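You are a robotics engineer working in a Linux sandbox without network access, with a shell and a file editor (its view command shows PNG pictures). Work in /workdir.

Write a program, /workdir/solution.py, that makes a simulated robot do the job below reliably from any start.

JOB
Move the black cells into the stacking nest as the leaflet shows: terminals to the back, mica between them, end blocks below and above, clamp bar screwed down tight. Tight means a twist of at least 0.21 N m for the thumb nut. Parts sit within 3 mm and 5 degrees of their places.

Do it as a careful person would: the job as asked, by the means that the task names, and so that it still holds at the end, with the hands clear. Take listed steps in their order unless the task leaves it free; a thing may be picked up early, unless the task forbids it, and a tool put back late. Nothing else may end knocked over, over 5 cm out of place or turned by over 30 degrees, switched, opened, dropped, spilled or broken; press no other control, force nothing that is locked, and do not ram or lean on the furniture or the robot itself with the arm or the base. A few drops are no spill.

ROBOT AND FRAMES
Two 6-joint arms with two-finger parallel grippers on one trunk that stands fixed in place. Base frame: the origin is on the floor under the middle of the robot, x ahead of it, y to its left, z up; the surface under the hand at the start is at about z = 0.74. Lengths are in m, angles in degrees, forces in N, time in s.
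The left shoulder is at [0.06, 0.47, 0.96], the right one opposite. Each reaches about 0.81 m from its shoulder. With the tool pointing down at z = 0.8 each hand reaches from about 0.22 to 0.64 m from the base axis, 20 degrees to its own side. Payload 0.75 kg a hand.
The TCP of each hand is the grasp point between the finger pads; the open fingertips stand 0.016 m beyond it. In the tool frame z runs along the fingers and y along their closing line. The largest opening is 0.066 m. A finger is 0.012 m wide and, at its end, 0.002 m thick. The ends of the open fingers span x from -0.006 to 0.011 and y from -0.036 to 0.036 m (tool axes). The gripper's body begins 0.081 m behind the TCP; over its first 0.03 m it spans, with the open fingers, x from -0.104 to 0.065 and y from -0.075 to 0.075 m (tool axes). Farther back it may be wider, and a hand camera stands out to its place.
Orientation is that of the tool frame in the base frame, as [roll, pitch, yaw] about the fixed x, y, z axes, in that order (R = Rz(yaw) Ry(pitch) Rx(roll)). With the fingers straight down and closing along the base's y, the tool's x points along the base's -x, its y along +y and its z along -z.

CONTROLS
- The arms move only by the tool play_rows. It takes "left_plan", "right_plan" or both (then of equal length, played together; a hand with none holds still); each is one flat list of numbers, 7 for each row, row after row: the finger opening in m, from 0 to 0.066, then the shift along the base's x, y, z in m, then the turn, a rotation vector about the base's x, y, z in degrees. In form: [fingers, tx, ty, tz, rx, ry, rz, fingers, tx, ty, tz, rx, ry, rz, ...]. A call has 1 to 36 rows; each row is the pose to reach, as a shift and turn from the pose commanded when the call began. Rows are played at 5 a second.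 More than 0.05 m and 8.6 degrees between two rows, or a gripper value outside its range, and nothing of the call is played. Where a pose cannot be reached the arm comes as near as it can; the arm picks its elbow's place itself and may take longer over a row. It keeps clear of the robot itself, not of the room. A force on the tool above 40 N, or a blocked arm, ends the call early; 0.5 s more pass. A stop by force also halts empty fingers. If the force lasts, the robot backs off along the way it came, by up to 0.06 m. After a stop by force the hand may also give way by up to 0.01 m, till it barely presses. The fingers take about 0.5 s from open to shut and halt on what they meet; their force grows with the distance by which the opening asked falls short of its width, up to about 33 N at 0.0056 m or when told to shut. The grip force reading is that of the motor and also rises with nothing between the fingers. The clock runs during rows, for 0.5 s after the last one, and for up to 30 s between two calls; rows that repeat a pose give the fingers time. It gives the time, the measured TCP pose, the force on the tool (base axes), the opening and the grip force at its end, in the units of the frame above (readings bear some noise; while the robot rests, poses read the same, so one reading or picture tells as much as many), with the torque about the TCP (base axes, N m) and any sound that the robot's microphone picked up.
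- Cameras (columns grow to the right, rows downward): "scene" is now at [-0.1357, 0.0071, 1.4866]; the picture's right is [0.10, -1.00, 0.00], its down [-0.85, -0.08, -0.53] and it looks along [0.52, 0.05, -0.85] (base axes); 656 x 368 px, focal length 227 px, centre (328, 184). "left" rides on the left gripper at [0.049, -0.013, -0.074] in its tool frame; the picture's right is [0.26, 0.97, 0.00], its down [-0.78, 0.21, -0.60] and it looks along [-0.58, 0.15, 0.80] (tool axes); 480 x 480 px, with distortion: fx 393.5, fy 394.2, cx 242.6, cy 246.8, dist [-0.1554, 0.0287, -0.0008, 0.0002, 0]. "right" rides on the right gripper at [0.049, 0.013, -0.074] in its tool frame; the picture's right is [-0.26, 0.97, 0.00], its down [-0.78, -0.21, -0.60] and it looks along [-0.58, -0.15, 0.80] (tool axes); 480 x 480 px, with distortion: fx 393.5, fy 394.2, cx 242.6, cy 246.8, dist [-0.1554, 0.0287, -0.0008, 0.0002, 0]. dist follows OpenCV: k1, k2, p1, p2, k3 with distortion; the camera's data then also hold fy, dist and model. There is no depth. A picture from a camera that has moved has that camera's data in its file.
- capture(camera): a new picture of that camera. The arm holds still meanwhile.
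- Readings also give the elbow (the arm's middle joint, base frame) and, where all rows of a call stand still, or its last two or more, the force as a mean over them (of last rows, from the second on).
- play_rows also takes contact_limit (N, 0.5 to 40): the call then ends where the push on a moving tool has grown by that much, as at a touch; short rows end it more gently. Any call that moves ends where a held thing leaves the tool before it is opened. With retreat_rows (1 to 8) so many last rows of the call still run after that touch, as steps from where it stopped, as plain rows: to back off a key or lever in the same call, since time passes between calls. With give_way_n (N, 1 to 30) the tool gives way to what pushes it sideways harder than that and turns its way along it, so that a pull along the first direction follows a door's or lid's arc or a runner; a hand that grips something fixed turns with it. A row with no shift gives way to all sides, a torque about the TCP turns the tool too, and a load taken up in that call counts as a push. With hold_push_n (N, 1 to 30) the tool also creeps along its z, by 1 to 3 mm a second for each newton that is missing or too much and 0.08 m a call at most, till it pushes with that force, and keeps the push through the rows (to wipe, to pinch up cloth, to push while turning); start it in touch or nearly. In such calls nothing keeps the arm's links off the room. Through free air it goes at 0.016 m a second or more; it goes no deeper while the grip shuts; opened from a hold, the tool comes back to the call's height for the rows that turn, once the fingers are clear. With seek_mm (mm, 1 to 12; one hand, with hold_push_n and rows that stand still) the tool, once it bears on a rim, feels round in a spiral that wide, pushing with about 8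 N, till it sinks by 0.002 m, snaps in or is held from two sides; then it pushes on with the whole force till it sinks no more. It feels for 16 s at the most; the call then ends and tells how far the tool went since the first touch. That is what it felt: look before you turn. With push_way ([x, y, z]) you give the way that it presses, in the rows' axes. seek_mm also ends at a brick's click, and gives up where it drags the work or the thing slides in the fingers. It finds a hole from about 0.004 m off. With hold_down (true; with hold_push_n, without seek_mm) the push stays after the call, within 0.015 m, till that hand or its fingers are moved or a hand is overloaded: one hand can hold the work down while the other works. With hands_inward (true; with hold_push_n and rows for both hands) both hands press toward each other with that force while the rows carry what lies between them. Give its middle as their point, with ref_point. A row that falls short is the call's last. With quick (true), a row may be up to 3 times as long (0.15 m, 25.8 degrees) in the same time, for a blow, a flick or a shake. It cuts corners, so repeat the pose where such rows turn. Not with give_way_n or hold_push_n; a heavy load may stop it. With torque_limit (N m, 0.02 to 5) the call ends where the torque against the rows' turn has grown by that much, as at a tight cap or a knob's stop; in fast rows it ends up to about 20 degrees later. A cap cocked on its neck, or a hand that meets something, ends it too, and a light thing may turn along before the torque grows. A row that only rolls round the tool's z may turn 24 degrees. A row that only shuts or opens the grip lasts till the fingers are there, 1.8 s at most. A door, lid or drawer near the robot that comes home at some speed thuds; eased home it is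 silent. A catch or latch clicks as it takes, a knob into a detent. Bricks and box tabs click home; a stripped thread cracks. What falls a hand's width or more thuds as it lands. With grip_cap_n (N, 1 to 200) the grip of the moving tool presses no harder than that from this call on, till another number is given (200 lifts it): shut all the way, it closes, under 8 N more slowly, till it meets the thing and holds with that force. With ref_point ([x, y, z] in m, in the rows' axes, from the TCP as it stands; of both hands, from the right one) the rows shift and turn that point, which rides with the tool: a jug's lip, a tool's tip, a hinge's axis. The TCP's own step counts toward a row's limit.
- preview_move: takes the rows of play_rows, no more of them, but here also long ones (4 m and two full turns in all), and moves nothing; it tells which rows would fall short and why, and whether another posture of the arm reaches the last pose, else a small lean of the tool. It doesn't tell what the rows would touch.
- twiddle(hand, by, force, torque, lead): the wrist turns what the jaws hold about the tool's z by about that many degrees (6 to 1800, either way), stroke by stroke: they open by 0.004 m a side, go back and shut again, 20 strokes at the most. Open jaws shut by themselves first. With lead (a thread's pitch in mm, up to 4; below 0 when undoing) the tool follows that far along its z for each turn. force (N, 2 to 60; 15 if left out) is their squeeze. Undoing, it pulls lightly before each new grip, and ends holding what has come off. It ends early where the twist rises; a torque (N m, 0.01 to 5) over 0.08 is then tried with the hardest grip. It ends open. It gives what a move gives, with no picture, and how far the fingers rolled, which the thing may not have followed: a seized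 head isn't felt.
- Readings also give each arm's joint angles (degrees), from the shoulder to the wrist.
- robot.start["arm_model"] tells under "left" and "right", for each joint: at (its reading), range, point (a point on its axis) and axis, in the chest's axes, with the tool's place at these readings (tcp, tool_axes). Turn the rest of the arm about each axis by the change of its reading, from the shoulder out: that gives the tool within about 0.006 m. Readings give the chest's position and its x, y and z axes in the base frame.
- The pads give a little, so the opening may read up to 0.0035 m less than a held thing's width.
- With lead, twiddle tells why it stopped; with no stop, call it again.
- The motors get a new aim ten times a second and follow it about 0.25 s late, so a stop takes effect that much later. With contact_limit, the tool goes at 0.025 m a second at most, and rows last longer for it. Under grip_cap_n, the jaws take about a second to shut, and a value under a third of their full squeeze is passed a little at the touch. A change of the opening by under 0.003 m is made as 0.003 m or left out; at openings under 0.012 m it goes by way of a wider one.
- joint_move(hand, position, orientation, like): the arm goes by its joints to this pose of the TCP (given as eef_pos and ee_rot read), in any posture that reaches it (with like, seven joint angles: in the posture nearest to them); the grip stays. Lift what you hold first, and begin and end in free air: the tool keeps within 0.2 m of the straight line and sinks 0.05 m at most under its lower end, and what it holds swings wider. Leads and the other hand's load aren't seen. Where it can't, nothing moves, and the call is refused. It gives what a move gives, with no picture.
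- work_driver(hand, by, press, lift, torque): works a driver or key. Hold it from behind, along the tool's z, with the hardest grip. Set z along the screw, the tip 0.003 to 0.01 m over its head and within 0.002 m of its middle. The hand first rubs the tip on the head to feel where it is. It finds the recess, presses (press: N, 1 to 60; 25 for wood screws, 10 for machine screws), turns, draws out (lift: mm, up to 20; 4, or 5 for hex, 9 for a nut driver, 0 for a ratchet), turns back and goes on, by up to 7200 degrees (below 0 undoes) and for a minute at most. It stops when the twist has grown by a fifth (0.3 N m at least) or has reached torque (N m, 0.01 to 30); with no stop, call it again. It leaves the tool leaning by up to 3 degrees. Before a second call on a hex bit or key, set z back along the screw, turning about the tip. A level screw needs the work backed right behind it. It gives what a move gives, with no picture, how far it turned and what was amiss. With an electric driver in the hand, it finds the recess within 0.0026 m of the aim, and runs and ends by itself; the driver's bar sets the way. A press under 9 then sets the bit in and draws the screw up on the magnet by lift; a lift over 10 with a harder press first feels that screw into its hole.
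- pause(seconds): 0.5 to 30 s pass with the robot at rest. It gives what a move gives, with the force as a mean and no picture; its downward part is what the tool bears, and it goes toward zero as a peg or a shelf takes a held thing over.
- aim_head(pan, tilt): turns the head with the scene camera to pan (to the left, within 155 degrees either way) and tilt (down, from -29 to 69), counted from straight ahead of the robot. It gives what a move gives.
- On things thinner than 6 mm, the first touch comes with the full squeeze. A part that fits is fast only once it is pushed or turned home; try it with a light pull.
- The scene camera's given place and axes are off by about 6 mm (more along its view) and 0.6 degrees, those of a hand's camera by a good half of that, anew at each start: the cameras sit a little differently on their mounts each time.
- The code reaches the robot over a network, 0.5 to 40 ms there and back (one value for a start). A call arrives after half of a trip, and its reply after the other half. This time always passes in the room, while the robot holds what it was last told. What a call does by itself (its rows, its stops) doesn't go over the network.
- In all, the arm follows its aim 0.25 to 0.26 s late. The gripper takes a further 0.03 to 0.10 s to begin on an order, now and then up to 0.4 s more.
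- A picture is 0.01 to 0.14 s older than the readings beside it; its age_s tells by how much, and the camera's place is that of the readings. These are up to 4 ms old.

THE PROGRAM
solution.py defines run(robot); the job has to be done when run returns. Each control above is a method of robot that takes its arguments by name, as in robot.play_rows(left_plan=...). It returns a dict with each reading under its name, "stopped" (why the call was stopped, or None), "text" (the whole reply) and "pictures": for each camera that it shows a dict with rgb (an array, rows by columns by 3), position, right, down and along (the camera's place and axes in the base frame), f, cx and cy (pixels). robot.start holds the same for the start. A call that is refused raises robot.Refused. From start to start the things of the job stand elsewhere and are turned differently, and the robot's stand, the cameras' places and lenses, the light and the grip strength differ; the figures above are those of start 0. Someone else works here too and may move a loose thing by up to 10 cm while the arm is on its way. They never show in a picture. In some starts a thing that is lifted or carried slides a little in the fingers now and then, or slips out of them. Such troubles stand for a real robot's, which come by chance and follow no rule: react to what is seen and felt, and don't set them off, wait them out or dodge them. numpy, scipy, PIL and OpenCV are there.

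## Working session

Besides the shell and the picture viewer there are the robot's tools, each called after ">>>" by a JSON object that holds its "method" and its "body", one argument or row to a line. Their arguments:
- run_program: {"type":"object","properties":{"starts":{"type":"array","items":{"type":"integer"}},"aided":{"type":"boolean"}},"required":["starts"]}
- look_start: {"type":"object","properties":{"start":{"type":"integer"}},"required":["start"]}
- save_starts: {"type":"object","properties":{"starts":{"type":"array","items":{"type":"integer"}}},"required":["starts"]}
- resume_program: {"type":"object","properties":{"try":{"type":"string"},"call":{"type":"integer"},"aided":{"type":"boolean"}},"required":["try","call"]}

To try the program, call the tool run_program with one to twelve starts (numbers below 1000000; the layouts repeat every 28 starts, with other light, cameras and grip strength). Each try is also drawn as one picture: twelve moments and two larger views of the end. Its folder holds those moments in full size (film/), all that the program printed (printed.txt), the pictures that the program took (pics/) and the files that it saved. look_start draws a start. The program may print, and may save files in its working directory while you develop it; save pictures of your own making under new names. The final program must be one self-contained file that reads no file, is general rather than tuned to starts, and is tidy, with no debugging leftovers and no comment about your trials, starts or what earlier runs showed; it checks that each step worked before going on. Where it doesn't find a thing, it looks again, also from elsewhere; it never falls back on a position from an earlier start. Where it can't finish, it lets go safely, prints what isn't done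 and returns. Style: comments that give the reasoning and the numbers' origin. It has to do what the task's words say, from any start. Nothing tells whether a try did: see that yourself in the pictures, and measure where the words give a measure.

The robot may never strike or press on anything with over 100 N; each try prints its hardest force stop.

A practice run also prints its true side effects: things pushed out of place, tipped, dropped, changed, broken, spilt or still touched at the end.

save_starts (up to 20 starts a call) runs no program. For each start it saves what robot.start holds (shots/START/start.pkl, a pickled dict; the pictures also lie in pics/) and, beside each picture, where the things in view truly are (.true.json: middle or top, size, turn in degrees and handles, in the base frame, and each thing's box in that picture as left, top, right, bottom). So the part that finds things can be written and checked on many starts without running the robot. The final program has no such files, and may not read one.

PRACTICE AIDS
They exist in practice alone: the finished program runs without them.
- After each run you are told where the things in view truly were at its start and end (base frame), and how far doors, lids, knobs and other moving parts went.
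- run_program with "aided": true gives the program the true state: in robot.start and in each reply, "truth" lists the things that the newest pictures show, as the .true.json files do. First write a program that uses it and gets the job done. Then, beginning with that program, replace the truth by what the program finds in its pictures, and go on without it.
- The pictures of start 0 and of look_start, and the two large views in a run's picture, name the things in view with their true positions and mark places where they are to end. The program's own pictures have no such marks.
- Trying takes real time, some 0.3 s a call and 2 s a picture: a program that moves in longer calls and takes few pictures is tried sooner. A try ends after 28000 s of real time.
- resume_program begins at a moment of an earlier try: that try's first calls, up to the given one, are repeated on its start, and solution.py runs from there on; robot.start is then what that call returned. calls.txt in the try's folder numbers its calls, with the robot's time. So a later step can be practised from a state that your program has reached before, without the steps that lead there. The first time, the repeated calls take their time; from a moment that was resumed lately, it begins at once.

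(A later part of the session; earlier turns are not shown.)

>>> {"method": "run_program", "body": {
  "starts": [199,211,204,208,209,214,216,206,197,222,219,202]
}}

```text
start 199: the program ran to its end; ended at 1710 s after 781 calls; force stops 0; side effects: none; picture: runs/048_start199/film.png
truly, at the start (base frame, m): end block middle [0.318, -0.156, 0.756], turned -89.0 degrees; black cell middle [0.385, 0.257, 0.763], turned -90.0 degrees; mica strip middle [0.322, -0.334, 0.751], turned -99.0 degrees; black cell middle [0.471, 0.257, 0.763], turned 90.0 degrees; mica strip middle [0.416, -0.161, 0.751], turned -95.0 degrees; black cell middle [0.565, 0.257, 0.763], turned -90.0 degrees; mica strip middle [0.415, -0.334, 0.751], turned -93.0 degrees; black cell middle [0.385, 0.43, 0.763], turned -90.0 degrees; mica strip middle [0.549, -0.162, 0.751], turned -88.0 degrees; black cell middle [0.475, 0.43, 0.763], turned -90.0 degrees; mica strip middle [0.512, -0.339, 0.751], turned -92.0 degrees; black cell middle [0.561, 0.43, 0.763], turned 90.0 degrees; end block middle [0.671, -0.147, 0.746], turned -89.0 degrees; clamp bar middle [0.373, 0.05, 0.746], turned -90.0 degrees; thumb nut middle [0.581, 0.103, 0.749], turned -37.0 degrees; thumb nut middle [0.296, 0.03, 0.749], turned -49.0 degrees
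truly, at the end (base frame, m): end block middle [0.481, 0.051, 0.768], turned 90.0 degrees; black cell middle [0.482, 0.05, 0.781], turned -90.0 degrees; black cell middle [0.481, 0.051, 0.865], turned -90.0 degrees; mica strip middle [0.479, 0.05, 0.806], turned -90.0 degrees; black cell middle [0.481, 0.051, 0.831], turned -90.0 degrees; mica strip middle [0.479, 0.05, 0.84], turned 90.0 degrees; black cell middle [0.482, 0.05, 0.798], turned -90.0 degrees; mica strip middle [0.48, 0.05, 0.789], turned -90.0 degrees; black cell middle [0.482, 0.051, 0.814], turned -90.0 degrees; mica strip middle [0.479, 0.05, 0.857], turned -90.0 degrees; black cell middle [0.482, 0.05, 0.848], turned -90.0 degrees; end block middle [0.479, 0.049, 0.878], turned -90.0 degrees; clamp bar middle [0.479, 0.051, 0.891], turned -90.0 degrees; thumb nut middle [0.48, -0.047, 0.906], turned -160.0 degrees; thumb nut middle [0.48, 0.147, 0.906], turned -96.0 degrees; blue cell middle [0.395, -0.66, 0.797], turned 90.0 degrees
Trouble: no free way for the right arm
Done: the stack is built and clamped.

start 211: the program ran to its end; ended at 1760 s after 781 calls; force stops 0; side effects: none; picture: runs/048_start211/film.png
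truly, at the start (base frame, m): end block middle [0.323, -0.166, 0.756], turned -92.0 degrees; black cell middle [0.385, 0.257, 0.763], turned -90.0 degrees; mica strip middle [0.328, -0.339, 0.751], turned -90.0 degrees; black cell middle [0.471, 0.257, 0.763], turned 90.0 degrees; mica strip middle [0.426, -0.163, 0.751], turned -86.0 degrees; black cell middle [0.565, 0.257, 0.763], turned -90.0 degrees; mica strip middle [0.425, -0.335, 0.751], turned -90.0 degrees; black cell middle [0.385, 0.43, 0.763], turned -90.0 degrees; mica strip middle [0.51, -0.16, 0.751], turned -90.0 degrees; black cell middle [0.475, 0.43, 0.763], turned -90.0 degrees; mica strip middle [0.532, -0.366, 0.75], turned -90.0 degrees; black cell middle [0.561, 0.43, 0.763], turned 90.0 degrees; end block middle [0.666, -0.151, 0.746], turned -79.0 degrees; clamp bar middle [0.372, 0.042, 0.746], turned -84.0 degrees; thumb nut middle [0.59, 0.022, 0.749], turned -107.0 degrees; thumb nut middle [0.302, -0.009, 0.749], turned 176.0 degrees
truly, at the end (base frame, m): end block middle [0.479, 0.049, 0.768], turned 90.0 degrees; black cell middle [0.483, 0.05, 0.798], turned -90.0 degrees; mica strip middle [0.479, 0.051, 0.789], turned -90.0 degrees; black cell middle [0.481, 0.051, 0.865], turned -90.0 degrees; mica strip middle [0.48, 0.05, 0.823], turned 90.0 degrees; black cell middle [0.481, 0.049, 0.831], turned -90.0 degrees; black cell middle [0.482, 0.05, 0.781], turned -90.0 degrees; mica strip middle [0.48, 0.05, 0.84], turned -90.0 degrees; black cell middle [0.481, 0.051, 0.814], turned -90.0 degrees; mica strip middle [0.48, 0.051, 0.806], turned 90.0 degrees; black cell middle [0.481, 0.049, 0.848], turned -90.0 degrees; end block middle [0.48, 0.05, 0.878], turned -90.0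 degrees; clamp bar middle [0.48, 0.049, 0.891], turned -90.0 degrees; thumb nut middle [0.48, -0.047, 0.906], turned -173.0 degrees; thumb nut middle [0.48, 0.147, 0.906], turned 144.0 degrees; blue cell middle [0.395, -0.66, 0.797], turned 90.0 degrees
Trouble: no block is within reach
Trouble: the block can't be taken as it lies
Done: the stack is built and clamped.

start 204: the program ran to its end; ended at 1588 s after 697 calls; force stops 0; side effects: none; picture: runs/048_start204/film.png
truly, at the start (base frame, m): end block middle [0.346, -0.159, 0.756], turned -87.0 degrees; black cell middle [0.385, 0.257, 0.763], turned -90.0 degrees; mica strip middle [0.338, -0.337, 0.751], turned -90.0 degrees; black cell middle [0.471, 0.257, 0.763], turned 90.0 degrees; mica strip middle [0.421, -0.166, 0.751], turned -89.0 degrees; black cell middle [0.565, 0.257, 0.763], turned -90.0 degrees; mica strip middle [0.424, -0.33, 0.751], turned -91.0 degrees; black cell middle [0.385, 0.43, 0.763], turned -90.0 degrees; mica strip middle [0.519, -0.163, 0.751], turned -85.0 degrees; black cell middle [0.475, 0.43, 0.763], turned -90.0 degrees; mica strip middle [0.501, -0.329, 0.751], turned -93.0 degrees; black cell middle [0.561, 0.43, 0.763], turned 90.0 degrees; end block middle [0.651, -0.161, 0.751], turned -92.0 degrees; clamp bar middle [0.373, 0.05, 0.746], turned -90.0 degrees; thumb nut middle [0.305, 0.136, 0.749], turned -105.0 degrees; thumb nut middle [0.317, 0.026, 0.749], turned -77.0 degrees
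truly, at the end (base frame, m): end block middle [0.48, 0.051, 0.768], turned 90.0 degrees; black cell middle [0.482, 0.05, 0.798], turned -90.0 degrees; mica strip middle [0.479, 0.049, 0.857], turned 90.0 degrees; black cell middle [0.481, 0.051, 0.865], turned -90.0 degrees; mica strip middle [0.479, 0.049, 0.823], turned 90.0 degrees; black cell middle [0.481, 0.051, 0.831], turned -90.0 degrees; mica strip middle [0.479, 0.05, 0.806], turned 90.0 degrees; black cell middle [0.482, 0.051, 0.781], turned -90.0 degrees; mica strip middle [0.481, 0.05, 0.789], turned 90.0 degrees; black cell middle [0.482, 0.051, 0.814], turned -90.0 degrees; black cell middle [0.482, 0.051, 0.848], turned -90.0 degrees; end block middle [0.479, 0.049, 0.878], turned -90.0 degrees; clamp bar middle [0.479, 0.05, 0.891], turned -90.0 degrees; thumb nut middle [0.48, 0.147, 0.906], turned -136.0 degrees; thumb nut middle [0.48, -0.047, 0.906], turned -111.0 degrees; blue cell middle [0.395, -0.66, 0.797], turned 90.0 degrees
Done: the stack is built and clamped.

start 208: the program ran to its end; ended at 3481 s after 1340 calls; force stops 0; side effects: none; picture: runs/048_start208/film.png
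truly, at the start (base frame, m): end block middle [0.34, -0.06, 0.756], turned -90.0 degrees; black cell middle [0.385, 0.357, 0.763], turned -90.0 degrees; mica strip middle [0.334, -0.235, 0.751], turned -89.0 degrees; black cell middle [0.471, 0.357, 0.763], turned 90.0 degrees; mica strip middle [0.425, -0.06, 0.751], turned -91.0 degrees; black cell middle [0.565, 0.357, 0.763], turned -90.0 degrees; mica strip middle [0.418, -0.243, 0.751], turned -90.0 degrees; black cell middle [0.385, 0.53, 0.763], turned -90.0 degrees; mica strip middle [0.549, -0.06, 0.751], turned -95.0 degrees; black cell middle [0.475, 0.53, 0.763], turned -90.0 degrees; mica strip middle [0.502, -0.228, 0.751], turned -91.0 degrees; black cell middle [0.561, 0.53, 0.763], turned 90.0 degrees; end block middle [0.632, -0.091, 0.754], turned -90.0 degrees; clamp bar middle [0.335, 0.142, 0.746], turned -91.0 degrees; thumb nut middle [0.599, 0.113, 0.749], turned 3.0 degrees; thumb nut middle [0.589, 0.171, 0.749], turned 5.0 degrees
truly, at the end (base frame, m): end block middle [0.479, 0.151, 0.768], turned -90.0 degrees; black cell middle [0.482, 0.15, 0.798], turned -90.0 degrees; mica strip middle [0.48, 0.15, 0.789], turned 90.0 degrees; black cell middle [0.458, 0.354, 0.778], turned 68.0 degrees; mica strip middle [0.48, 0.15, 0.806], turned 90.0 degrees; black cell middle [0.482, 0.151, 0.815], turned -90.0 degrees; black cell middle [0.482, 0.151, 0.781], turned -90.0 degrees; mica strip middle [0.481, 0.15, 0.823], turned -90.0 degrees; black cell middle [0.482, 0.151, 0.831], turned -90.0 degrees; mica strip middle [0.481, 0.15, 0.857], turned -90.0 degrees; black cell middle [0.481, 0.151, 0.848], turned -90.0 degrees; end block middle [0.632, -0.091, 0.754], turned -90.0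 degrees; clamp bar middle [0.335, 0.142, 0.746], turned -91.0 degrees; thumb nut middle [0.291, 0.362, 0.749], turned 106.0 degrees; thumb nut middle [0.295, 0.3, 0.749], turned 101.0 degrees; blue cell middle [0.395, -0.56, 0.797], turned 90.0 degrees
Trouble: the left arm was stopped on its way: stopped in row 10 (left hand): the held thing left th
Trouble: no cell is to be found
Trouble: no cell is to be found
Trouble: no cell is to be found
Trouble: no cell is to be found
Trouble: no cell is to be found
Trouble: no cell is to be found
Trouble: no cell is to be found
Trouble: no cell is to be found
Trouble: no cell is to be found
Trouble: no cell is to be found
Trouble: no cell is to be found
Trouble: no cell is to be found
Trouble: no cell is to be found
Trouble: no cell is to be found
Trouble: no cell is to be found
Trouble: no cell is to be found
Trouble: no cell is to be found
Trouble: no cell is to be found
Trouble: no cell is to be found
Trouble: no cell is to be found
Trouble: no cell is to be found
Trouble: no cell is to be found
Trouble: no cell is to be found
Trouble: no cell is to be found
Not done: the nuts aren't both tight. A cell isn't in place. A block isn't in place. A bar

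start 209: the program ran to its end; ended at 1868 s after 899 calls; force stops 1, the hardest at 51 N; side effects: none; picture: runs/048_start209/film.png
truly, at the start (base frame, m): end block middle [0.294, -0.105, 0.756], turned -90.0 degrees; black cell middle [0.335, 0.307, 0.763], turned -90.0 degrees; mica strip middle [0.297, -0.287, 0.751], turned -96.0 degrees; black cell middle [0.421, 0.307, 0.763], turned 90.0 degrees; mica strip middle [0.376, -0.102, 0.751], turned -91.0 degrees; black cell middle [0.515, 0.307, 0.763], turned -90.0 degrees; mica strip middle [0.375, -0.285, 0.751], turned -89.0 degrees; black cell middle [0.335, 0.48, 0.763], turned -90.0 degrees; mica strip middle [0.481, -0.106, 0.751], turned -91.0 degrees; black cell middle [0.425, 0.48, 0.763], turned -90.0 degrees; mica strip middle [0.468, -0.316, 0.75], turned -91.0 degrees; black cell middle [0.511, 0.48, 0.763], turned 90.0 degrees; end block middle [0.595, -0.108, 0.752], turned -85.0 degrees; clamp bar middle [0.323, 0.1, 0.746], turned -90.0 degrees; thumb nut middle [0.261, 0.139, 0.749], turned -11.0 degrees; thumb nut middle [0.27, 0.042, 0.749], turned -98.0 degrees
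truly, at the end (base frame, m): end block middle [0.43, 0.1, 0.768], turned 90.0 degrees; black cell middle [0.432, 0.1, 0.781], turned -90.0 degrees; mica strip middle [0.43, 0.099, 0.857], turned 90.0 degrees; black cell middle [0.432, 0.1, 0.848], turned -90.0 degrees; mica strip middle [0.431, 0.099, 0.789], turned 90.0 degrees; black cell middle [0.431, 0.1, 0.814], turned -90.0 degrees; mica strip middle [0.431, 0.1, 0.806], turned -90.0 degrees; black cell middle [0.432, 0.1, 0.831], turned -90.0 degrees; mica strip middle [0.43, 0.1, 0.84], turned 90.0 degrees; black cell middle [0.433, 0.101, 0.798], turned -90.0 degrees; mica strip middle [0.431, 0.1, 0.823], turned -90.0 degrees; black cell middle [0.431, 0.101, 0.865], turned -90.0 degrees; end block middle [0.43, 0.099, 0.878], turned -90.0 degrees; clamp bar middle [0.429, 0.101, 0.891], turned -90.0 degrees; thumb nut middle [0.43, 0.197, 0.906], turned -86.0 degrees; thumb nut middle [0.43, 0.003, 0.906], turned 79.0 degrees
Trouble: the fingers didn't get the block
Trouble: the right arm was stopped on its way: stopped in row 19 (right hand): the held thing left 
Trouble: the right arm was stopped on its way: stopped in row 6 (right hand): the force on the tool
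Done: the stack is built and clamped.

start 214: the program ran to its end; ended at 1759 s after 814 calls; force stops 0; side effects: none; picture: runs/048_start214/film.png
truly, at the start (base frame, m): end block middle [0.353, -0.154, 0.756], turned -90.0 degrees; black cell middle [0.385, 0.257, 0.763], turned -90.0 degrees; mica strip middle [0.355, -0.333, 0.751], turned -88.0 degrees; black cell middle [0.471, 0.257, 0.763], turned 90.0 degrees; mica strip middle [0.425, -0.16, 0.751], turned -91.0 degrees; black cell middle [0.565, 0.257, 0.763], turned -90.0 degrees; mica strip middle [0.425, -0.335, 0.751], turned -89.0 degrees; black cell middle [0.385, 0.43, 0.763], turned -90.0 degrees; mica strip middle [0.51, -0.16, 0.751], turned -90.0 degrees; black cell middle [0.475, 0.43, 0.763], turned -90.0 degrees; mica strip middle [0.505, -0.339, 0.751], turned -86.0 degrees; black cell middle [0.561, 0.43, 0.763], turned 90.0 degrees; end block middle [0.624, -0.156, 0.756], turned -72.0 degrees; clamp bar middle [0.378, 0.048, 0.746], turned -89.0 degrees; thumb nut middle [0.314, 0.139, 0.749], turned -160.0 degrees; thumb nut middle [0.327, -0.004, 0.749], turned -1.0 degrees
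truly, at the end (base frame, m): end block middle [0.479, 0.051, 0.768], turned 90.0 degrees; black cell middle [0.482, 0.051, 0.781], turned -90.0 degrees; black cell middle [0.482, 0.051, 0.865], turned -90.0 degrees; black cell middle [0.481, 0.051, 0.814], turned -90.0 degrees; mica strip middle [0.48, 0.05, 0.84], turned -90.0 degrees; black cell middle [0.482, 0.051, 0.798], turned -90.0 degrees; mica strip middle [0.48, 0.05, 0.823], turned -90.0 degrees; black cell middle [0.481, 0.051, 0.831], turned -90.0 degrees; mica strip middle [0.479, 0.05, 0.857], turned 90.0 degrees; black cell middle [0.482, 0.049, 0.848], turned -90.0 degrees; end block middle [0.48, 0.05, 0.878], turned -90.0 degrees; clamp bar middle [0.48, 0.05, 0.891], turned -90.0 degrees; thumb nut middle [0.48, 0.147, 0.906], turned 165.0 degrees; thumb nut middle [0.48, -0.047, 0.906], turned -50.0 degrees; blue cell middle [0.395, -0.66, 0.797], turned 90.0 degrees; blue cell middle [0.395, -0.745, 0.797], turned -90.0 degrees
Trouble: stopped while lifting the mica: stopped in row 6 (right hand): the held thing left the too
Trouble: stopped while lifting the mica: stopped in row 6 (right hand): the held thing left the too
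Trouble: stopped while lifting the cell: stopped in row 6 (left hand): the held thing left the tool
Done: the stack is built and clamped.

start 216: the program ran to its end; ended at 1653 s after 773 calls; force stops 0; side effects: none; picture: runs/048_start216/film.png
truly, at the start (base frame, m): end block middle [0.284, -0.11, 0.756], turned -97.0 degrees; black cell middle [0.335, 0.307, 0.763], turned -90.0 degrees; mica strip middle [0.278, -0.279, 0.751], turned -89.0 degrees; black cell middle [0.421, 0.307, 0.763], turned 90.0 degrees; mica strip middle [0.37, -0.11, 0.751], turned -88.0 degrees; black cell middle [0.515, 0.307, 0.763], turned -90.0 degrees; mica strip middle [0.367, -0.283, 0.751], turned -83.0 degrees; black cell middle [0.335, 0.48, 0.763], turned -90.0 degrees; mica strip middle [0.475, -0.11, 0.751], turned -92.0 degrees; black cell middle [0.425, 0.48, 0.763], turned -90.0 degrees; mica strip middle [0.488, -0.283, 0.751], turned -82.0 degrees; black cell middle [0.511, 0.48, 0.763], turned 90.0 degrees; end block middle [0.576, -0.099, 0.756], turned -67.0 degrees; clamp bar middle [0.316, 0.103, 0.746], turned -95.0 degrees; thumb nut middle [0.261, 0.098, 0.749], turned -8.0 degrees; thumb nut middle [0.572, 0.134, 0.749], turned 39.0 degrees
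truly, at the end (base frame, m): end block middle [0.429, 0.101, 0.768], turned 90.0 degrees; black cell middle [0.432, 0.101, 0.781], turned -90.0 degrees; black cell middle [0.431, 0.101, 0.848], turned -90.0 degrees; mica strip middle [0.429, 0.101, 0.789], turned -90.0 degrees; black cell middle [0.431, 0.101, 0.831], turned -90.0 degrees; black cell middle [0.432, 0.101, 0.814], turned -90.0 degrees; mica strip middle [0.43, 0.101, 0.84], turned 90.0 degrees; black cell middle [0.432, 0.1, 0.798], turned -90.0 degrees; mica strip middle [0.43, 0.1, 0.857], turned 90.0 degrees; black cell middle [0.431, 0.101, 0.865], turned -90.0 degrees; end block middle [0.429, 0.101, 0.878], turned -90.0 degrees; clamp bar middle [0.431, 0.099, 0.891], turned 90.0 degrees; thumb nut middle [0.43, 0.197, 0.906], turned -36.0 degrees; thumb nut middle [0.43, 0.003, 0.906], turned 167.0 degrees; blue cell middle [0.345, -0.61, 0.797], turned 90.0 degrees; blue cell middle [0.485, -0.61, 0.797], turned -90.0 degrees
Done: the stack is built and clamped.

start 206: the program ran to its end; ended at 2231 s after 1102 calls; force stops 0; side effects: none; picture: runs/048_start206/film.png
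truly, at the start (base frame, m): end block middle [0.352, -0.354, 0.756], turned -89.0 degrees; black cell middle [0.385, 0.057, 0.763], turned -90.0 degrees; mica strip middle [0.346, -0.534, 0.751], turned -82.0 degrees; black cell middle [0.471, 0.057, 0.763], turned 90.0 degrees; mica strip middle [0.428, -0.355, 0.751], turned -87.0 degrees; black cell middle [0.565, 0.057, 0.763], turned -90.0 degrees; mica strip middle [0.431, -0.529, 0.751], turned -90.0 degrees; black cell middle [0.385, 0.23, 0.763], turned -90.0 degrees; mica strip middle [0.51, -0.36, 0.751], turned -90.0 degrees; black cell middle [0.475, 0.23, 0.763], turned -90.0 degrees; mica strip middle [0.51, -0.535, 0.751], turned -89.0 degrees; black cell middle [0.561, 0.23, 0.763], turned 90.0 degrees; end block middle [0.609, -0.358, 0.756], turned -93.0 degrees; clamp bar middle [0.359, -0.152, 0.746], turned -96.0 degrees; thumb nut middle [0.306, -0.004, 0.749], turned 154.0 degrees; thumb nut middle [0.608, -0.23, 0.749], turned 2.0 degrees
truly, at the end (base frame, m): end block middle [0.479, -0.15, 0.768], turned 90.0 degrees; black cell middle [0.482, -0.15, 0.781], turned -90.0 degrees; mica strip middle [0.48, -0.151, 0.857], turned -90.0 degrees; black cell middle [0.482, -0.15, 0.815], turned -90.0 degrees; mica strip middle [0.48, -0.149, 0.789], turned 90.0 degrees; black cell middle [0.482, -0.15, 0.831], turned -90.0 degrees; mica strip middle [0.48, -0.151, 0.806], turned -90.0 degrees; black cell middle [0.375, 0.231, 0.763], turned -90.0 degrees; mica strip middle [0.481, -0.149, 0.823], turned -90.0 degrees; black cell middle [0.482, -0.15, 0.798], turned -90.0 degrees; mica strip middle [0.479, -0.151, 0.84], turned -90.0 degrees; black cell middle [0.482, -0.151, 0.848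], turned -90.0 degrees; end block middle [0.609, -0.358, 0.756], turned -93.0 degrees; clamp bar middle [0.359, -0.152, 0.746], turned -96.0 degrees; thumb nut middle [0.306, -0.004, 0.749], turned 154.0 degrees; thumb nut middle [0.296, -0.24, 0.749], turned 134.0 degrees
Trouble: a cell isn't where it was
Trouble: stopped while lifting the cell: stopped in row 3 (left hand): the held thing left the tool
Trouble: the right arm was stopped on its way: stopped in row 8 (right hand): the held thing left t
Trouble: a cell isn't where it was
Trouble: stopped while lifting the cell: stopped in row 6 (left hand): the held thing left the tool
Trouble: the fingers didn't get the cell
Trouble: a cell isn't where it was
Trouble: the right arm was stopped on its way: stopped in row 6 (right hand): the held thing left t
Trouble: the fingers didn't get the cell
Trouble: the fingers didn't get the cell
Trouble: the fingers didn't get the cell
Trouble: a cell isn't where it was
Trouble: the fingers didn't get the cell
Trouble: the fingers didn't get the cell
Trouble: the fingers didn't get the cell
Trouble: the fingers didn't get the cell
Trouble: the fingers didn't get the cell
Trouble: the fingers didn't get the cell
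Trouble: a cell isn't where it was
Trouble: the fingers didn't get the cell
Trouble: the fingers didn't get the cell
Trouble: the fingers didn't get the cell
Trouble: the fingers didn't get the cell
Trouble: the fingers didn't get the cell
Trouble: the fingers didn't get the cell
Not done: the nuts aren't both tight. A cell isn't in place. A block isn't in place. A bar

start 197: the program ran to its end; ended at 1846 s after 759 calls; force stops 1, the hardest at 46 N; side effects: none; picture: runs/048_start197/film.png
truly, at the start (base frame, m): end block middle [0.377, -0.215, 0.756], turned -94.0 degrees; black cell middle [0.435, 0.207, 0.763], turned -90.0 degrees; mica strip middle [0.382, -0.388, 0.751], turned -87.0 degrees; black cell middle [0.521, 0.207, 0.763], turned 90.0 degrees; mica strip middle [0.478, -0.215, 0.751], turned -92.0 degrees; black cell middle [0.615, 0.207, 0.763], turned -90.0 degrees; mica strip middle [0.465, -0.385, 0.751], turned -98.0 degrees; black cell middle [0.435, 0.38, 0.763], turned -90.0 degrees; mica strip middle [0.559, -0.217, 0.751], turned -88.0 degrees; black cell middle [0.525, 0.38, 0.763], turned -90.0 degrees; mica strip middle [0.593, -0.387, 0.751], turned -98.0 degrees; black cell middle [0.611, 0.38, 0.763], turned 90.0 degrees; end block middle [0.637, -0.216, 0.756], turned -90.0 degrees; clamp bar middle [0.423, 0.0, 0.746], turned -90.0 degrees; thumb nut middle [0.367, -0.039, 0.749], turned 15.0 degrees; thumb nut middle [0.355, 0.158, 0.749], turned 130.0 degrees
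truly, at the end (base frame, m): end block middle [0.53, 0.0, 0.768], turned -90.0 degrees; black cell middle [0.531, 0.0, 0.798], turned -90.0 degrees; mica strip middle [0.53, 0.0, 0.823], turned -90.0 degrees; black cell middle [0.532, 0.0, 0.865], turned -90.0 degrees; mica strip middle [0.529, -0.001, 0.789], turned 90.0 degrees; black cell middle [0.532, 0.0, 0.831], turned -90.0 degrees; mica strip middle [0.531, 0.0, 0.806], turned 90.0 degrees; black cell middle [0.533, 0.001, 0.781], turned -90.0 degrees; mica strip middle [0.53, 0.0, 0.857], turned -90.0 degrees; black cell middle [0.532, 0.0, 0.814], turned -90.0 degrees; mica strip middle [0.53, 0.0, 0.84], turned -90.0 degrees; black cell middle [0.531, 0.0, 0.848], turned -90.0 degrees; end block middle [0.53, 0.0, 0.878], turned 90.0 degrees; clamp bar middle [0.529, -0.001, 0.891], turned -90.0 degrees; thumb nut middle [0.53, 0.097, 0.906], turned 61.0 degrees; thumb nut middle [0.53, -0.097, 0.906], turned 138.0 degrees
Done: the stack is built and clamped.

start 222: the program ran to its end; ended at 1923 s after 902 calls; force stops 0; side effects: none; picture: runs/048_start222/film.png
truly, at the start (base frame, m): end block middle [0.4, -0.118, 0.756], turned -76.0 degrees; black cell middle [0.435, 0.307, 0.763], turned -90.0 degrees; mica strip middle [0.362, -0.289, 0.751], turned -87.0 degrees; black cell middle [0.521, 0.307, 0.763], turned 90.0 degrees; mica strip middle [0.475, -0.11, 0.751], turned -91.0 degrees; black cell middle [0.615, 0.307, 0.763], turned -90.0 degrees; mica strip middle [0.475, -0.285, 0.751], turned -89.0 degrees; black cell middle [0.435, 0.48, 0.763], turned -90.0 degrees; mica strip middle [0.561, -0.105, 0.751], turned -94.0 degrees; black cell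 middle [0.525, 0.48, 0.763], turned -90.0 degrees; mica strip middle [0.568, -0.283, 0.751], turned -80.0 degrees; black cell middle [0.611, 0.48, 0.763], turned 90.0 degrees; end block middle [0.643, -0.104, 0.756], turned -94.0 degrees; clamp bar middle [0.416, 0.09, 0.746], turned -87.0 degrees; thumb nut middle [0.355, 0.176, 0.749], turned -144.0 degrees; thumb nut middle [0.649, 0.123, 0.749], turned -93.0 degrees
truly, at the end (base frame, m): end block middle [0.53, 0.101, 0.768], turned 90.0 degrees; black cell middle [0.531, 0.101, 0.831], turned -90.0 degrees; mica strip middle [0.529, 0.1, 0.789], turned -90.0 degrees; black cell middle [0.532, 0.1, 0.865], turned -90.0 degrees; mica strip middle [0.529, 0.101, 0.806], turned -90.0 degrees; black cell middle [0.532, 0.101, 0.798], turned -90.0 degrees; mica strip middle [0.529, 0.1, 0.823], turned 90.0 degrees; black cell middle [0.532, 0.101, 0.781], turned -90.0 degrees; mica strip middle [0.53, 0.101, 0.857], turned 90.0 degrees; black cell middle [0.532, 0.1, 0.814], turned -90.0 degrees; mica strip middle [0.529, 0.101, 0.84], turned -90.0 degrees; black cell middle [0.531, 0.1, 0.848], turned -90.0 degrees; end block middle [0.529, 0.101, 0.878], turned -90.0 degrees; clamp bar middle [0.531, 0.099, 0.891], turned -90.0 degrees; thumb nut middle [0.53, 0.197, 0.906], turned -171.0 degrees; thumb nut middle [0.53, 0.003, 0.906], turned -131.0 degrees
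Done: the stack is built and clamped.

start 219: the program ran to its end; ended at 1745 s after 806 calls; force stops 0; side effects: none; picture: runs/048_start219/film.png
truly, at the start (base frame, m): end block middle [0.285, -0.31, 0.756], turned -90.0 degrees; black cell middle [0.335, 0.107, 0.763], turned -90.0 degrees; mica strip middle [0.273, -0.517, 0.75], turned -86.0 degrees; black cell middle [0.421, 0.107, 0.763], turned 90.0 degrees; mica strip middle [0.367, -0.306, 0.751], turned -85.0 degrees; black cell middle [0.515, 0.107, 0.763], turned -90.0 degrees; mica strip middle [0.374, -0.487, 0.751], turned -81.0 degrees; black cell middle [0.335, 0.28, 0.763], turned -90.0 degrees; mica strip middle [0.465, -0.313, 0.751], turned -87.0 degrees; black cell middle [0.423, 0.281, 0.763], turned -88.0 degrees; mica strip middle [0.46, -0.485, 0.751], turned -89.0 degrees; black cell middle [0.511, 0.28, 0.763], turned 90.0 degrees; end block middle [0.574, -0.299, 0.756], turned -71.0 degrees; clamp bar middle [0.283, -0.108, 0.746], turned -93.0 degrees; thumb nut middle [0.54, -0.086, 0.749], turned -107.0 degrees; thumb nut middle [0.584, -0.165, 0.749], turned 51.0 degrees
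truly, at the end (base frame, m): end block middle [0.43, -0.101, 0.768], turned 90.0 degrees; black cell middle [0.432, -0.101, 0.781], turned -90.0 degrees; mica strip middle [0.429, -0.101, 0.857], turned 90.0 degrees; black cell middle [0.431, -0.101, 0.865], turned -90.0 degrees; mica strip middle [0.43, -0.099, 0.789], turned 90.0 degrees; black cell middle [0.432, -0.099, 0.831], turned -90.0 degrees; mica strip middle [0.429, -0.101, 0.806], turned -90.0 degrees; black cell middle [0.431, -0.101, 0.798], turned -90.0 degrees; mica strip middle [0.43, -0.1, 0.823], turned -90.0 degrees; black cell middle [0.431, -0.1, 0.814], turned -90.0 degrees; black cell middle [0.432, -0.1, 0.848], turned -90.0 degrees; end block middle [0.431, -0.099, 0.878], turned -90.0 degrees; clamp bar middle [0.43, -0.099, 0.891], turned 90.0 degrees; thumb nut middle [0.43, -0.003, 0.906], turned 136.0 degrees; thumb nut middle [0.43, -0.197, 0.906], turned -161.0 degrees; blue tube plug middle [0.488, 0.685, 0.747], turned -90.0 degrees
Done: the stack is built and clamped.

start 202: the program ran to its end; ended at 1635 s after 786 calls; force stops 0; side effects: none; picture: runs/048_start202/film.png
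truly, at the start (base frame, m): end block middle [0.329, -0.114, 0.756], turned -85.0 degrees; black cell middle [0.385, 0.307, 0.763], turned -90.0 degrees; mica strip middle [0.324, -0.315, 0.75], turned -90.0 degrees; black cell middle [0.471, 0.307, 0.763], turned 90.0 degrees; mica strip middle [0.413, -0.112, 0.751], turned -89.0 degrees; black cell middle [0.565, 0.307, 0.763], turned -90.0 degrees; mica strip middle [0.412, -0.286, 0.751], turned -88.0 degrees; black cell middle [0.382, 0.479, 0.763], turned -88.0 degrees; mica strip middle [0.51, -0.11, 0.751], turned -90.0 degrees; black cell middle [0.475, 0.48, 0.763], turned -90.0 degrees; mica strip middle [0.521, -0.282, 0.751], turned -95.0 degrees; black cell middle [0.561, 0.48, 0.763], turned 90.0 degrees; end block middle [0.595, -0.11, 0.756], turned -90.0 degrees; clamp bar middle [0.373, 0.1, 0.746], turned -90.0 degrees; thumb nut middle [0.592, 0.04, 0.749], turned 81.0 degrees; thumb nut middle [0.319, 0.171, 0.749], turned 164.0 degrees
truly, at the end (base frame, m): end block middle [0.479, 0.1, 0.768], turned -90.0 degrees; black cell middle [0.481, 0.101, 0.781], turned -90.0 degrees; mica strip middle [0.48, 0.101, 0.806], turned -90.0 degrees; black cell middle [0.481, 0.101, 0.865], turned -90.0 degrees; mica strip middle [0.48, 0.1, 0.789], turned 90.0 degrees; black cell middle [0.482, 0.099, 0.831], turned -90.0 degrees; mica strip middle [0.479, 0.1, 0.84], turned -90.0 degrees; black cell middle [0.481, 0.101, 0.798], turned -90.0 degrees; mica strip middle [0.48, 0.1, 0.823], turned -90.0 degrees; black cell middle [0.483, 0.1, 0.814], turned -90.0 degrees; mica strip middle [0.48, 0.1, 0.857], turned 90.0 degrees; black cell middle [0.482, 0.099, 0.848], turned -90.0 degrees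; end block middle [0.479, 0.1, 0.878], turned -90.0 degrees; clamp bar middle [0.481, 0.099, 0.891], turned -90.0 degrees; thumb nut middle [0.48, 0.003, 0.906], turned 48.0 degrees; thumb nut middle [0.48, 0.197, 0.906], turned 131.0 degrees
Done: the stack is built and clamped.
```

```bash
cd /workdir; ls runs/048_start206 | head -50; wc runs/048_start206/log.txt; cat runs/048_start206/printed.txt | tail -40
```

```text
calls.txt
ck1002.pkl
ck1029.pkl
ck1053.pkl
ck1090.pkl
ck123.pkl
ck143.pkl
ck169.pkl
ck17.pkl
ck230.pkl
ck259.pkl
ck280.pkl
ck303.pkl
ck336.pkl
ck388.pkl
ck416.pkl
ck42.pkl
ck442.pkl
ck462.pkl
ck516.pkl
ck543.pkl
ck564.pkl
ck614.pkl
ck638.pkl
ck671.pkl
ck709.pkl
ck74.pkl
ck745.pkl
ck759.pkl
ck791.pkl
ck813.pkl
ck837.pkl
ck867.pkl
ck903.pkl
ck934.pkl
ck950.pkl
ck978.pkl
ck99.pkl
film
film.png
log.pkl
log.txt
pics
printed.txt
solution.py
v000.jpg
v001.jpg
v002.jpg
v003.jpg
v004.jpg
 1275 17236 97799 runs/048_start206/log.txt
Trouble: a cell isn't where it was
Trouble: stopped while lifting the cell: stopped in row 3 (left hand): the held thing left the tool
Trouble: the right arm was stopped on its way: stopped in row 8 (right hand): the held thing left t
Trouble: a cell isn't where it was
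Trouble: stopped while lifting the cell: stopped in row 6 (left hand): the held thing left the tool
Trouble: the fingers didn't get the cell
Trouble: a cell isn't where it was
Trouble: the right arm was stopped on its way: stopped in row 6 (right hand): the held thing left t
Trouble: the fingers didn't get the cell
Trouble: the fingers didn't get the cell
Trouble: the fingers didn't get the cell
Trouble: a cell isn't where it was
Trouble: the fingers didn't get the cell
Trouble: the fingers didn't get the cell
Trouble: the fingers didn't get the cell
Trouble: the fingers didn't get the cell
Trouble: the fingers didn't get the cell
Trouble: the fingers didn't get the cell
Trouble: a cell isn't where it was
Trouble: the fingers didn't get the cell
Trouble: the fingers didn't get the cell
Trouble: the fingers didn't get the cell
Trouble: the fingers didn't get the cell
Trouble: the fingers didn't get the cell
Trouble: the fingers didn't get the cell
Not done: the nuts aren't both tight. A cell isn't in place. A block isn't in place. A bar
```

```bash
cd /workdir; cat src/g_find.py
```

```text
# ---------------------------------------------------------------------------
# Finding the fixture and the parts.
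# ---------------------------------------------------------------------------
WANTED = {"cell": 6, "mica": 5, "block": 2, "bar": 1, "nut": 2}
MADE_OF = {"cell": ("black", "red"), "mica": ("tan",), "block": ("metal", "grey", "white"), "bar": ("orange",),
           "nut": ("black",)}
MAP_STEP = 3 * MM
MAP = np.stack(np.meshgrid(np.arange(-0.25, 0.36, MAP_STEP), np.arange(-0.6, 0.6, MAP_STEP), indexing="ij"), -1)
HEAD_DOUBT = np.diag(spread(6, 0.6) ** 2)               # how far off the head camera's given pose is


def find_fixture(picture):
    """The bench frame, from the head camera's picture; None if the fixture doesn't show."""
    best = (-np.inf, None)
    for x, y in itertools.product(np.arange(0.36, 0.62, 0.05), np.arange(-0.25, 0.26, 0.05)):
        fixture = Thing(BENCH + FIXTURE, shift(x, y, BENCH_Z), spread([50, 50, 0.1], [0.01, 0.01, 10]))
        view = View(picture, [fixture], picture.T, np.eye(4), HEAD_DOUBT / 100)
        best = max(best, (view.search(40, range(-9, 10, 3), fixture, width=6), view), key=lambda pair: pair[0])
    view = best[1].fit().fit()
    return view.things[0].T if view.things[0].share > 0.35 else None


def from_above(bench, view, height):
    """Maps of the bench at a height: the stuff that is seen, the stuff that is foreseen, and what is in sight."""
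    picture = view.picture
    X = apply(inv(view.tool @ view.mount) @ bench.T, np.dstack([MAP, np.full(MAP.shape[:2], height)]))
    uv = picture.pixel(X)
    in_sight = picture.inside(uv) & (X[..., 2] > 0)
    seen, foreseen = np.zeros((2,) + in_sight.shape, int)
    seen[in_sight] = picture.stuffs()[tuple(np.round(uv[in_sight]).astype(int).T[::-1])]
    depth, foreseen[in_sight], _ = view.cast(uv[in_sight])
    in_sight[in_sight] = depth > X[in_sight, 2] - 25 * MM
    return seen, foreseen, in_sight


def find_backdrop(bench, view):
    """Boxes for what stands behind the fixture, such as the leaflet: it begins where the green bench ends for long."""
    seen, _, in_sight = from_above(bench, view, 0.0)
    covered = cv2.blur(np.where(in_sight, seen != STUFF["green"], 0.5).astype(np.float32), (9, 1))
    boxes, depth = Boxes(), round(0.09 / MAP_STEP)      # deeper than any part that lies there
    first = np.searchsorted(MAP[:, 0, 0], 0.14)
    for j in range(0, MAP.shape[1], 10):
        feet = [i for i in range(first, len(MAP) - depth) if covered[i, j] > 0.8 and covered[i:i + depth, j].mean() > 0.9]
        if feet:                        # the leaflet leans back by some 30 degrees; 20 are reckoned with
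            boxes += Boxes.of(((0, 200), (-20, 20), (0, 320))).at(shift(*MAP[feet[0], j]) @ turn("y", 20))
    return boxes


def likely_places(kind, maps):
    """Where the maps show a patch of the kind's size and colour that nothing known accounts for: x, y and heading."""
    def mean(image, patch):
        return cv2.filter2D(image.astype(np.float32), -1, patch / patch.sum(), borderType=cv2.BORDER_CONSTANT)

    seen, foreseen, in_sight = maps
    own = [STUFF[name] for name in MADE_OF[kind]]
    if kind == "nut":                   # where its top mirrors a lamp it shows grey
        seen = np.where((seen == STUFF["grey"]) & (foreseen == STUFF["green"]), STUFF["black"], seen)
    evidence = np.where(np.isin(seen, own), 1.0 - np.isin(foreseen, own), -1.0) * in_sight
    count = int(np.hypot(*SIZE[kind][:2]) / 2 / MAP_STEP) + 7
    offsets = np.stack(np.meshgrid(*[np.arange(-count, count + 1) * MAP_STEP] * 2, indexing="ij"), -1)
    yaws, scores = range(0, 180, 180 if kind == "nut" else 5), []
    for yaw in yaws:
        local = abs(offsets @ turn("z", yaw)[:2, :2])
        beyond = np.hypot(*local.T) - SIZE[kind][0] / 2 if kind == "nut" else (local - SIZE[kind][:2] / 2).max(-1)
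        inside, ring = beyond < -MM, (beyond > 9 * MM) & (beyond < 18 * MM)
        label = 1.0
        if kind == "cell":              # two black ends with the bright label between them
            inside &= local[..., 1] > 42 * MM
            label = mean(seen == STUFF["metal"], (local < (12 * MM, 28 * MM)).all(-1))
        scores.append(mean(evidence, inside) - 1.5 * mean(evidence > 0, ring) + label - 1)
    # Beyond these bounds are the bench's dark front edge and the next table.
    score = np.where((MAP[..., 0] > -0.22) & (abs(MAP[..., 1]) < 0.5), np.max(scores, 0), -1)
    yaw = np.array(yaws)[np.argmax(scores, 0)]
    for _ in range(WANTED[kind] + 7):
        best = np.unravel_index(score.argmax(), score.shape)
        if score[best] < (-0.15 if kind == "cell" else 0.2):   # cells lie close together, which lowers their scores
            return
        say('  candidate', kind, MAP[best] * 1000, yaw[best], round(float(score[best]), 2))  # DEV
        yield (*MAP[best], yaw[best])
        local = abs((MAP - MAP[best]) @ turn("z", yaw[best])[:2, :2])
        score[(local < 0.8 * SIZE[kind][:2]).all(-1)] = -1


def missing(bench):
    return [kind for kind, count in WANTED.items() if sum(part.kind == kind for part in bench.parts) < count]


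def terminals_first(view, T):
    """A cell's pose, turned round if its red terminal shows at the other side."""
    ways = [T, T @ turn("z", 180)]
    tab = np.array([(x, y, 7) for x in (19, 22, 25) for y in (34, 42, 50)]) * MM
    uv = np.array([view.picture.pixel(apply(inv(view.tool @ view.mount) @ way, tab)) for way in ways])
    redness = pick(view.picture.colour, uv)[..., 1].mean(1)
    return ways[int(redness[1] > redness[0] + 0.15)]


def can_lie(bench, part, T):
    """Whether there is room for the part at T. The backdrop's boxes are ample, so only its middle has to be clear of them."""
    return (gaps(T, part.boxes, bench.obstacles(part, fixed=False) + FIXTURE_BOXES.at(bench.T))[0] > -6 * MM
            and gaps(T, Boxes(np.eye(4), [10 * MM] * 3), bench.backdrop.at(bench.T))[0] > 0)


def discover(bench, view, level):
    """Add the missing parts that the view shows lying about that high over the bench."""
    for kind in missing(bench):
        eye, top = (view.tool @ view.mount)[:3, 3], level + SIZE[kind][2]
        for x, y, yaw in likely_places(kind, from_above(bench, view, top)):
            part, T = Part(kind, None, ROUGHLY), bench.T @ shift(x, y, top) @ turn("z", yaw)
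            sight = T[:3, 3] - eye
            for _ in range(2):          # along the line of sight to the height at which it rests
                part.T = bench.resting(part, T)
                T[:3, 3] += sight * np.clip(part.T[2, 3] + part.size[2] / 2 - T[2, 3], -0.012, 0.012) / sight[2]
            if abs(part.T[2, 3] + part.size[2] / 2 - T[2, 3]) > 12 * MM:
                continue
            without = view.merit()
            view.things.insert(0, Thing(SOLIDS[kind], part.T))
            bench.match(view, 0, [(T, ROUGHLY) for T in bench.ways_to_lie(part, part.T)], 20)
            thing = view.things[0]
            say('    fit', thing.matched, thing.seen, rel(bench, thing.T), 'gain', view.merit(thing) - without, can_lie(bench, part, thing.T))  # DEV
            # A copy on top of a known part also fits fairly well, but it explains no more of the picture than that did.
            if thing.share > 0.45 and view.merit(thing) > without + 3 and can_lie(bench, part, thing.T):
                part.T = thing.T = thing.expected = terminals_first(view, thing.T) if kind == "cell" else thing.T
                bench.parts.append(part)
                if kind not in missing(bench):
                    break
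            else:
                view.things.pop(0)


def head_view(bench, picture):
    """Fit the head camera's view, and forget the parts that it clearly doesn't show in their places."""
    things = [Thing(SOLIDS[part.kind], part.T) for part in bench.parts]
    view = View(picture, things + [Thing(BENCH + FIXTURE, bench.T)], picture.T, np.eye(4), HEAD_DOUBT)
    view.search(16)
    view.fit()
    for part, thing in list(zip(bench.parts, things)):
        say('  head', part.kind, rel(bench, part.T), thing.matched, thing.seen)  # DEV
        if not bench.in_the_nest(part) and thing.seen > 20 and thing.share < 0.4:
            bench.parts.remove(part)
            view.things.remove(thing)
    return view


def find_bench(bench):
    """Find the fixture with the head camera, and measure each hand's camera and each arm's errors against it."""
    for arm in bench.arms:
        bench.park(arm)
    for pan, tilt in ((0, 50), (15, 62), (-15, 40)):
        bench.robot.aim_head(pan=pan, tilt=tilt)
        picture = Picture(bench.robot.capture(camera="scene")["pictures"]["scene"])
        T = find_fixture(picture)
        if T is not None:
            break
    else:
        raise Trouble("the stacking nest isn't to be seen")
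    bench.T = T
    view = head_view(bench, picture)
    for _ in range(2):                  # parts hide edges of the fixture, so the first fit, without them, is a little off
        bench.parts, view.things = [], view.fit().things[-1:]
        bench.backdrop = find_backdrop(bench, view)
        discover(bench, view, 8 * MM)
    bench.T = upright(picture.T @ inv(view.tool) @ T)
    bench.T[2, 3] = BENCH_Z
    for part in bench.parts:
        part.T = bench.T @ inv(T) @ part.T
    debug_view(bench, None, view, None)  # DEV
    for arm in bench.arms[::-1]:
        bench.go_and_see(arm, apply(bench.T, (-0.05, 0.18 * arm.side, 0)))


def look_closely(bench, part):
    """Look at a part with the nearer hand's camera, else with the other's. Returns whether it is there."""
    point = part.T[:3, 3]
    arms = sorted(bench.arms, key=lambda arm: np.linalg.norm(point - arm.shoulder))
    return any(bench.go_and_see(arm, point, part) and part.share > 0.45 for arm in arms)


def confirm(bench):
    """Look closely at each part that is only roughly known, and forget those that aren't there or are known twice."""
    for part in sorted(bench.loose(), key=lambda part: -part.T[1, 3]):
        if np.array_equal(part.sd, ROUGHLY) and not (
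                look_closely(bench, part) and gaps(part.T, part.boxes, bench.obstacles(part, fixed=False))[0] > -6 * MM):
            say('not confirmed', part.kind, rel(bench, part.T))  # DEV
            bench.parts.remove(part)


def find_parts(bench, anew):
    """Find the missing parts, with the hands' cameras what the head camera doesn't show. anew: doubt all that is loose."""
    # A part that has slipped may also lie in the nest or across the guides.
    levels = [8 * MM, max([part.T[2, 3] + part.size[2] / 2 - BENCH_Z for part in bench.parts if part.placed] + [NEST_FLOOR]),
              GUIDE_TOP]
    for part in bench.loose() if anew else ():
        part.sd = ROUGHLY
    for n in range(2):                  # only what a close look has shown to be gone is searched for
        if missing(bench) if n else anew:
            for arm in bench.arms:
                bench.park(arm)
            view = head_view(bench, Picture(bench.robot.capture(camera="scene")["pictures"]["scene"]))
            for level in levels:
                discover(bench, view, level)
            debug_view(bench, None, view, None)  # DEV
        confirm(bench)
    left, right = bench.arms
    for arm, x, y in ((left, 110, 0), (left, 100, 300), (left, -120, 300), (left, -120, 50),
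                      (right, 110, -50), (right, 100, -300), (right, -120, -300), (right, -120, 0)):
        # Each search looks from a little elsewhere, as fingers and nest hide much.
        aside = turn("z", 137 * bench.searches)[:3, 0] * 50 * MM * (bench.searches > 0)
        view = missing(bench) and bench.go_and_see(arm, apply(bench.T, (x * MM, y * MM, 0)) + aside)
        for level in levels if view else ():
            discover(bench, view, level)
        confirm(bench)
    bench.searches += bool(missing(bench))
    count = sum(part.placed for part in bench.parts)
    if anew and count < len(STACK) and STACK[count] in missing(bench):      # in its seat a slab hardly stands out
        part = Part(STACK[count], None, ROUGHLY)
        part.T = bench.resting(part, bench.T)
        bench.parts.append(part)
        confirm(bench)
    say('missing', missing(bench))  # DEV
```

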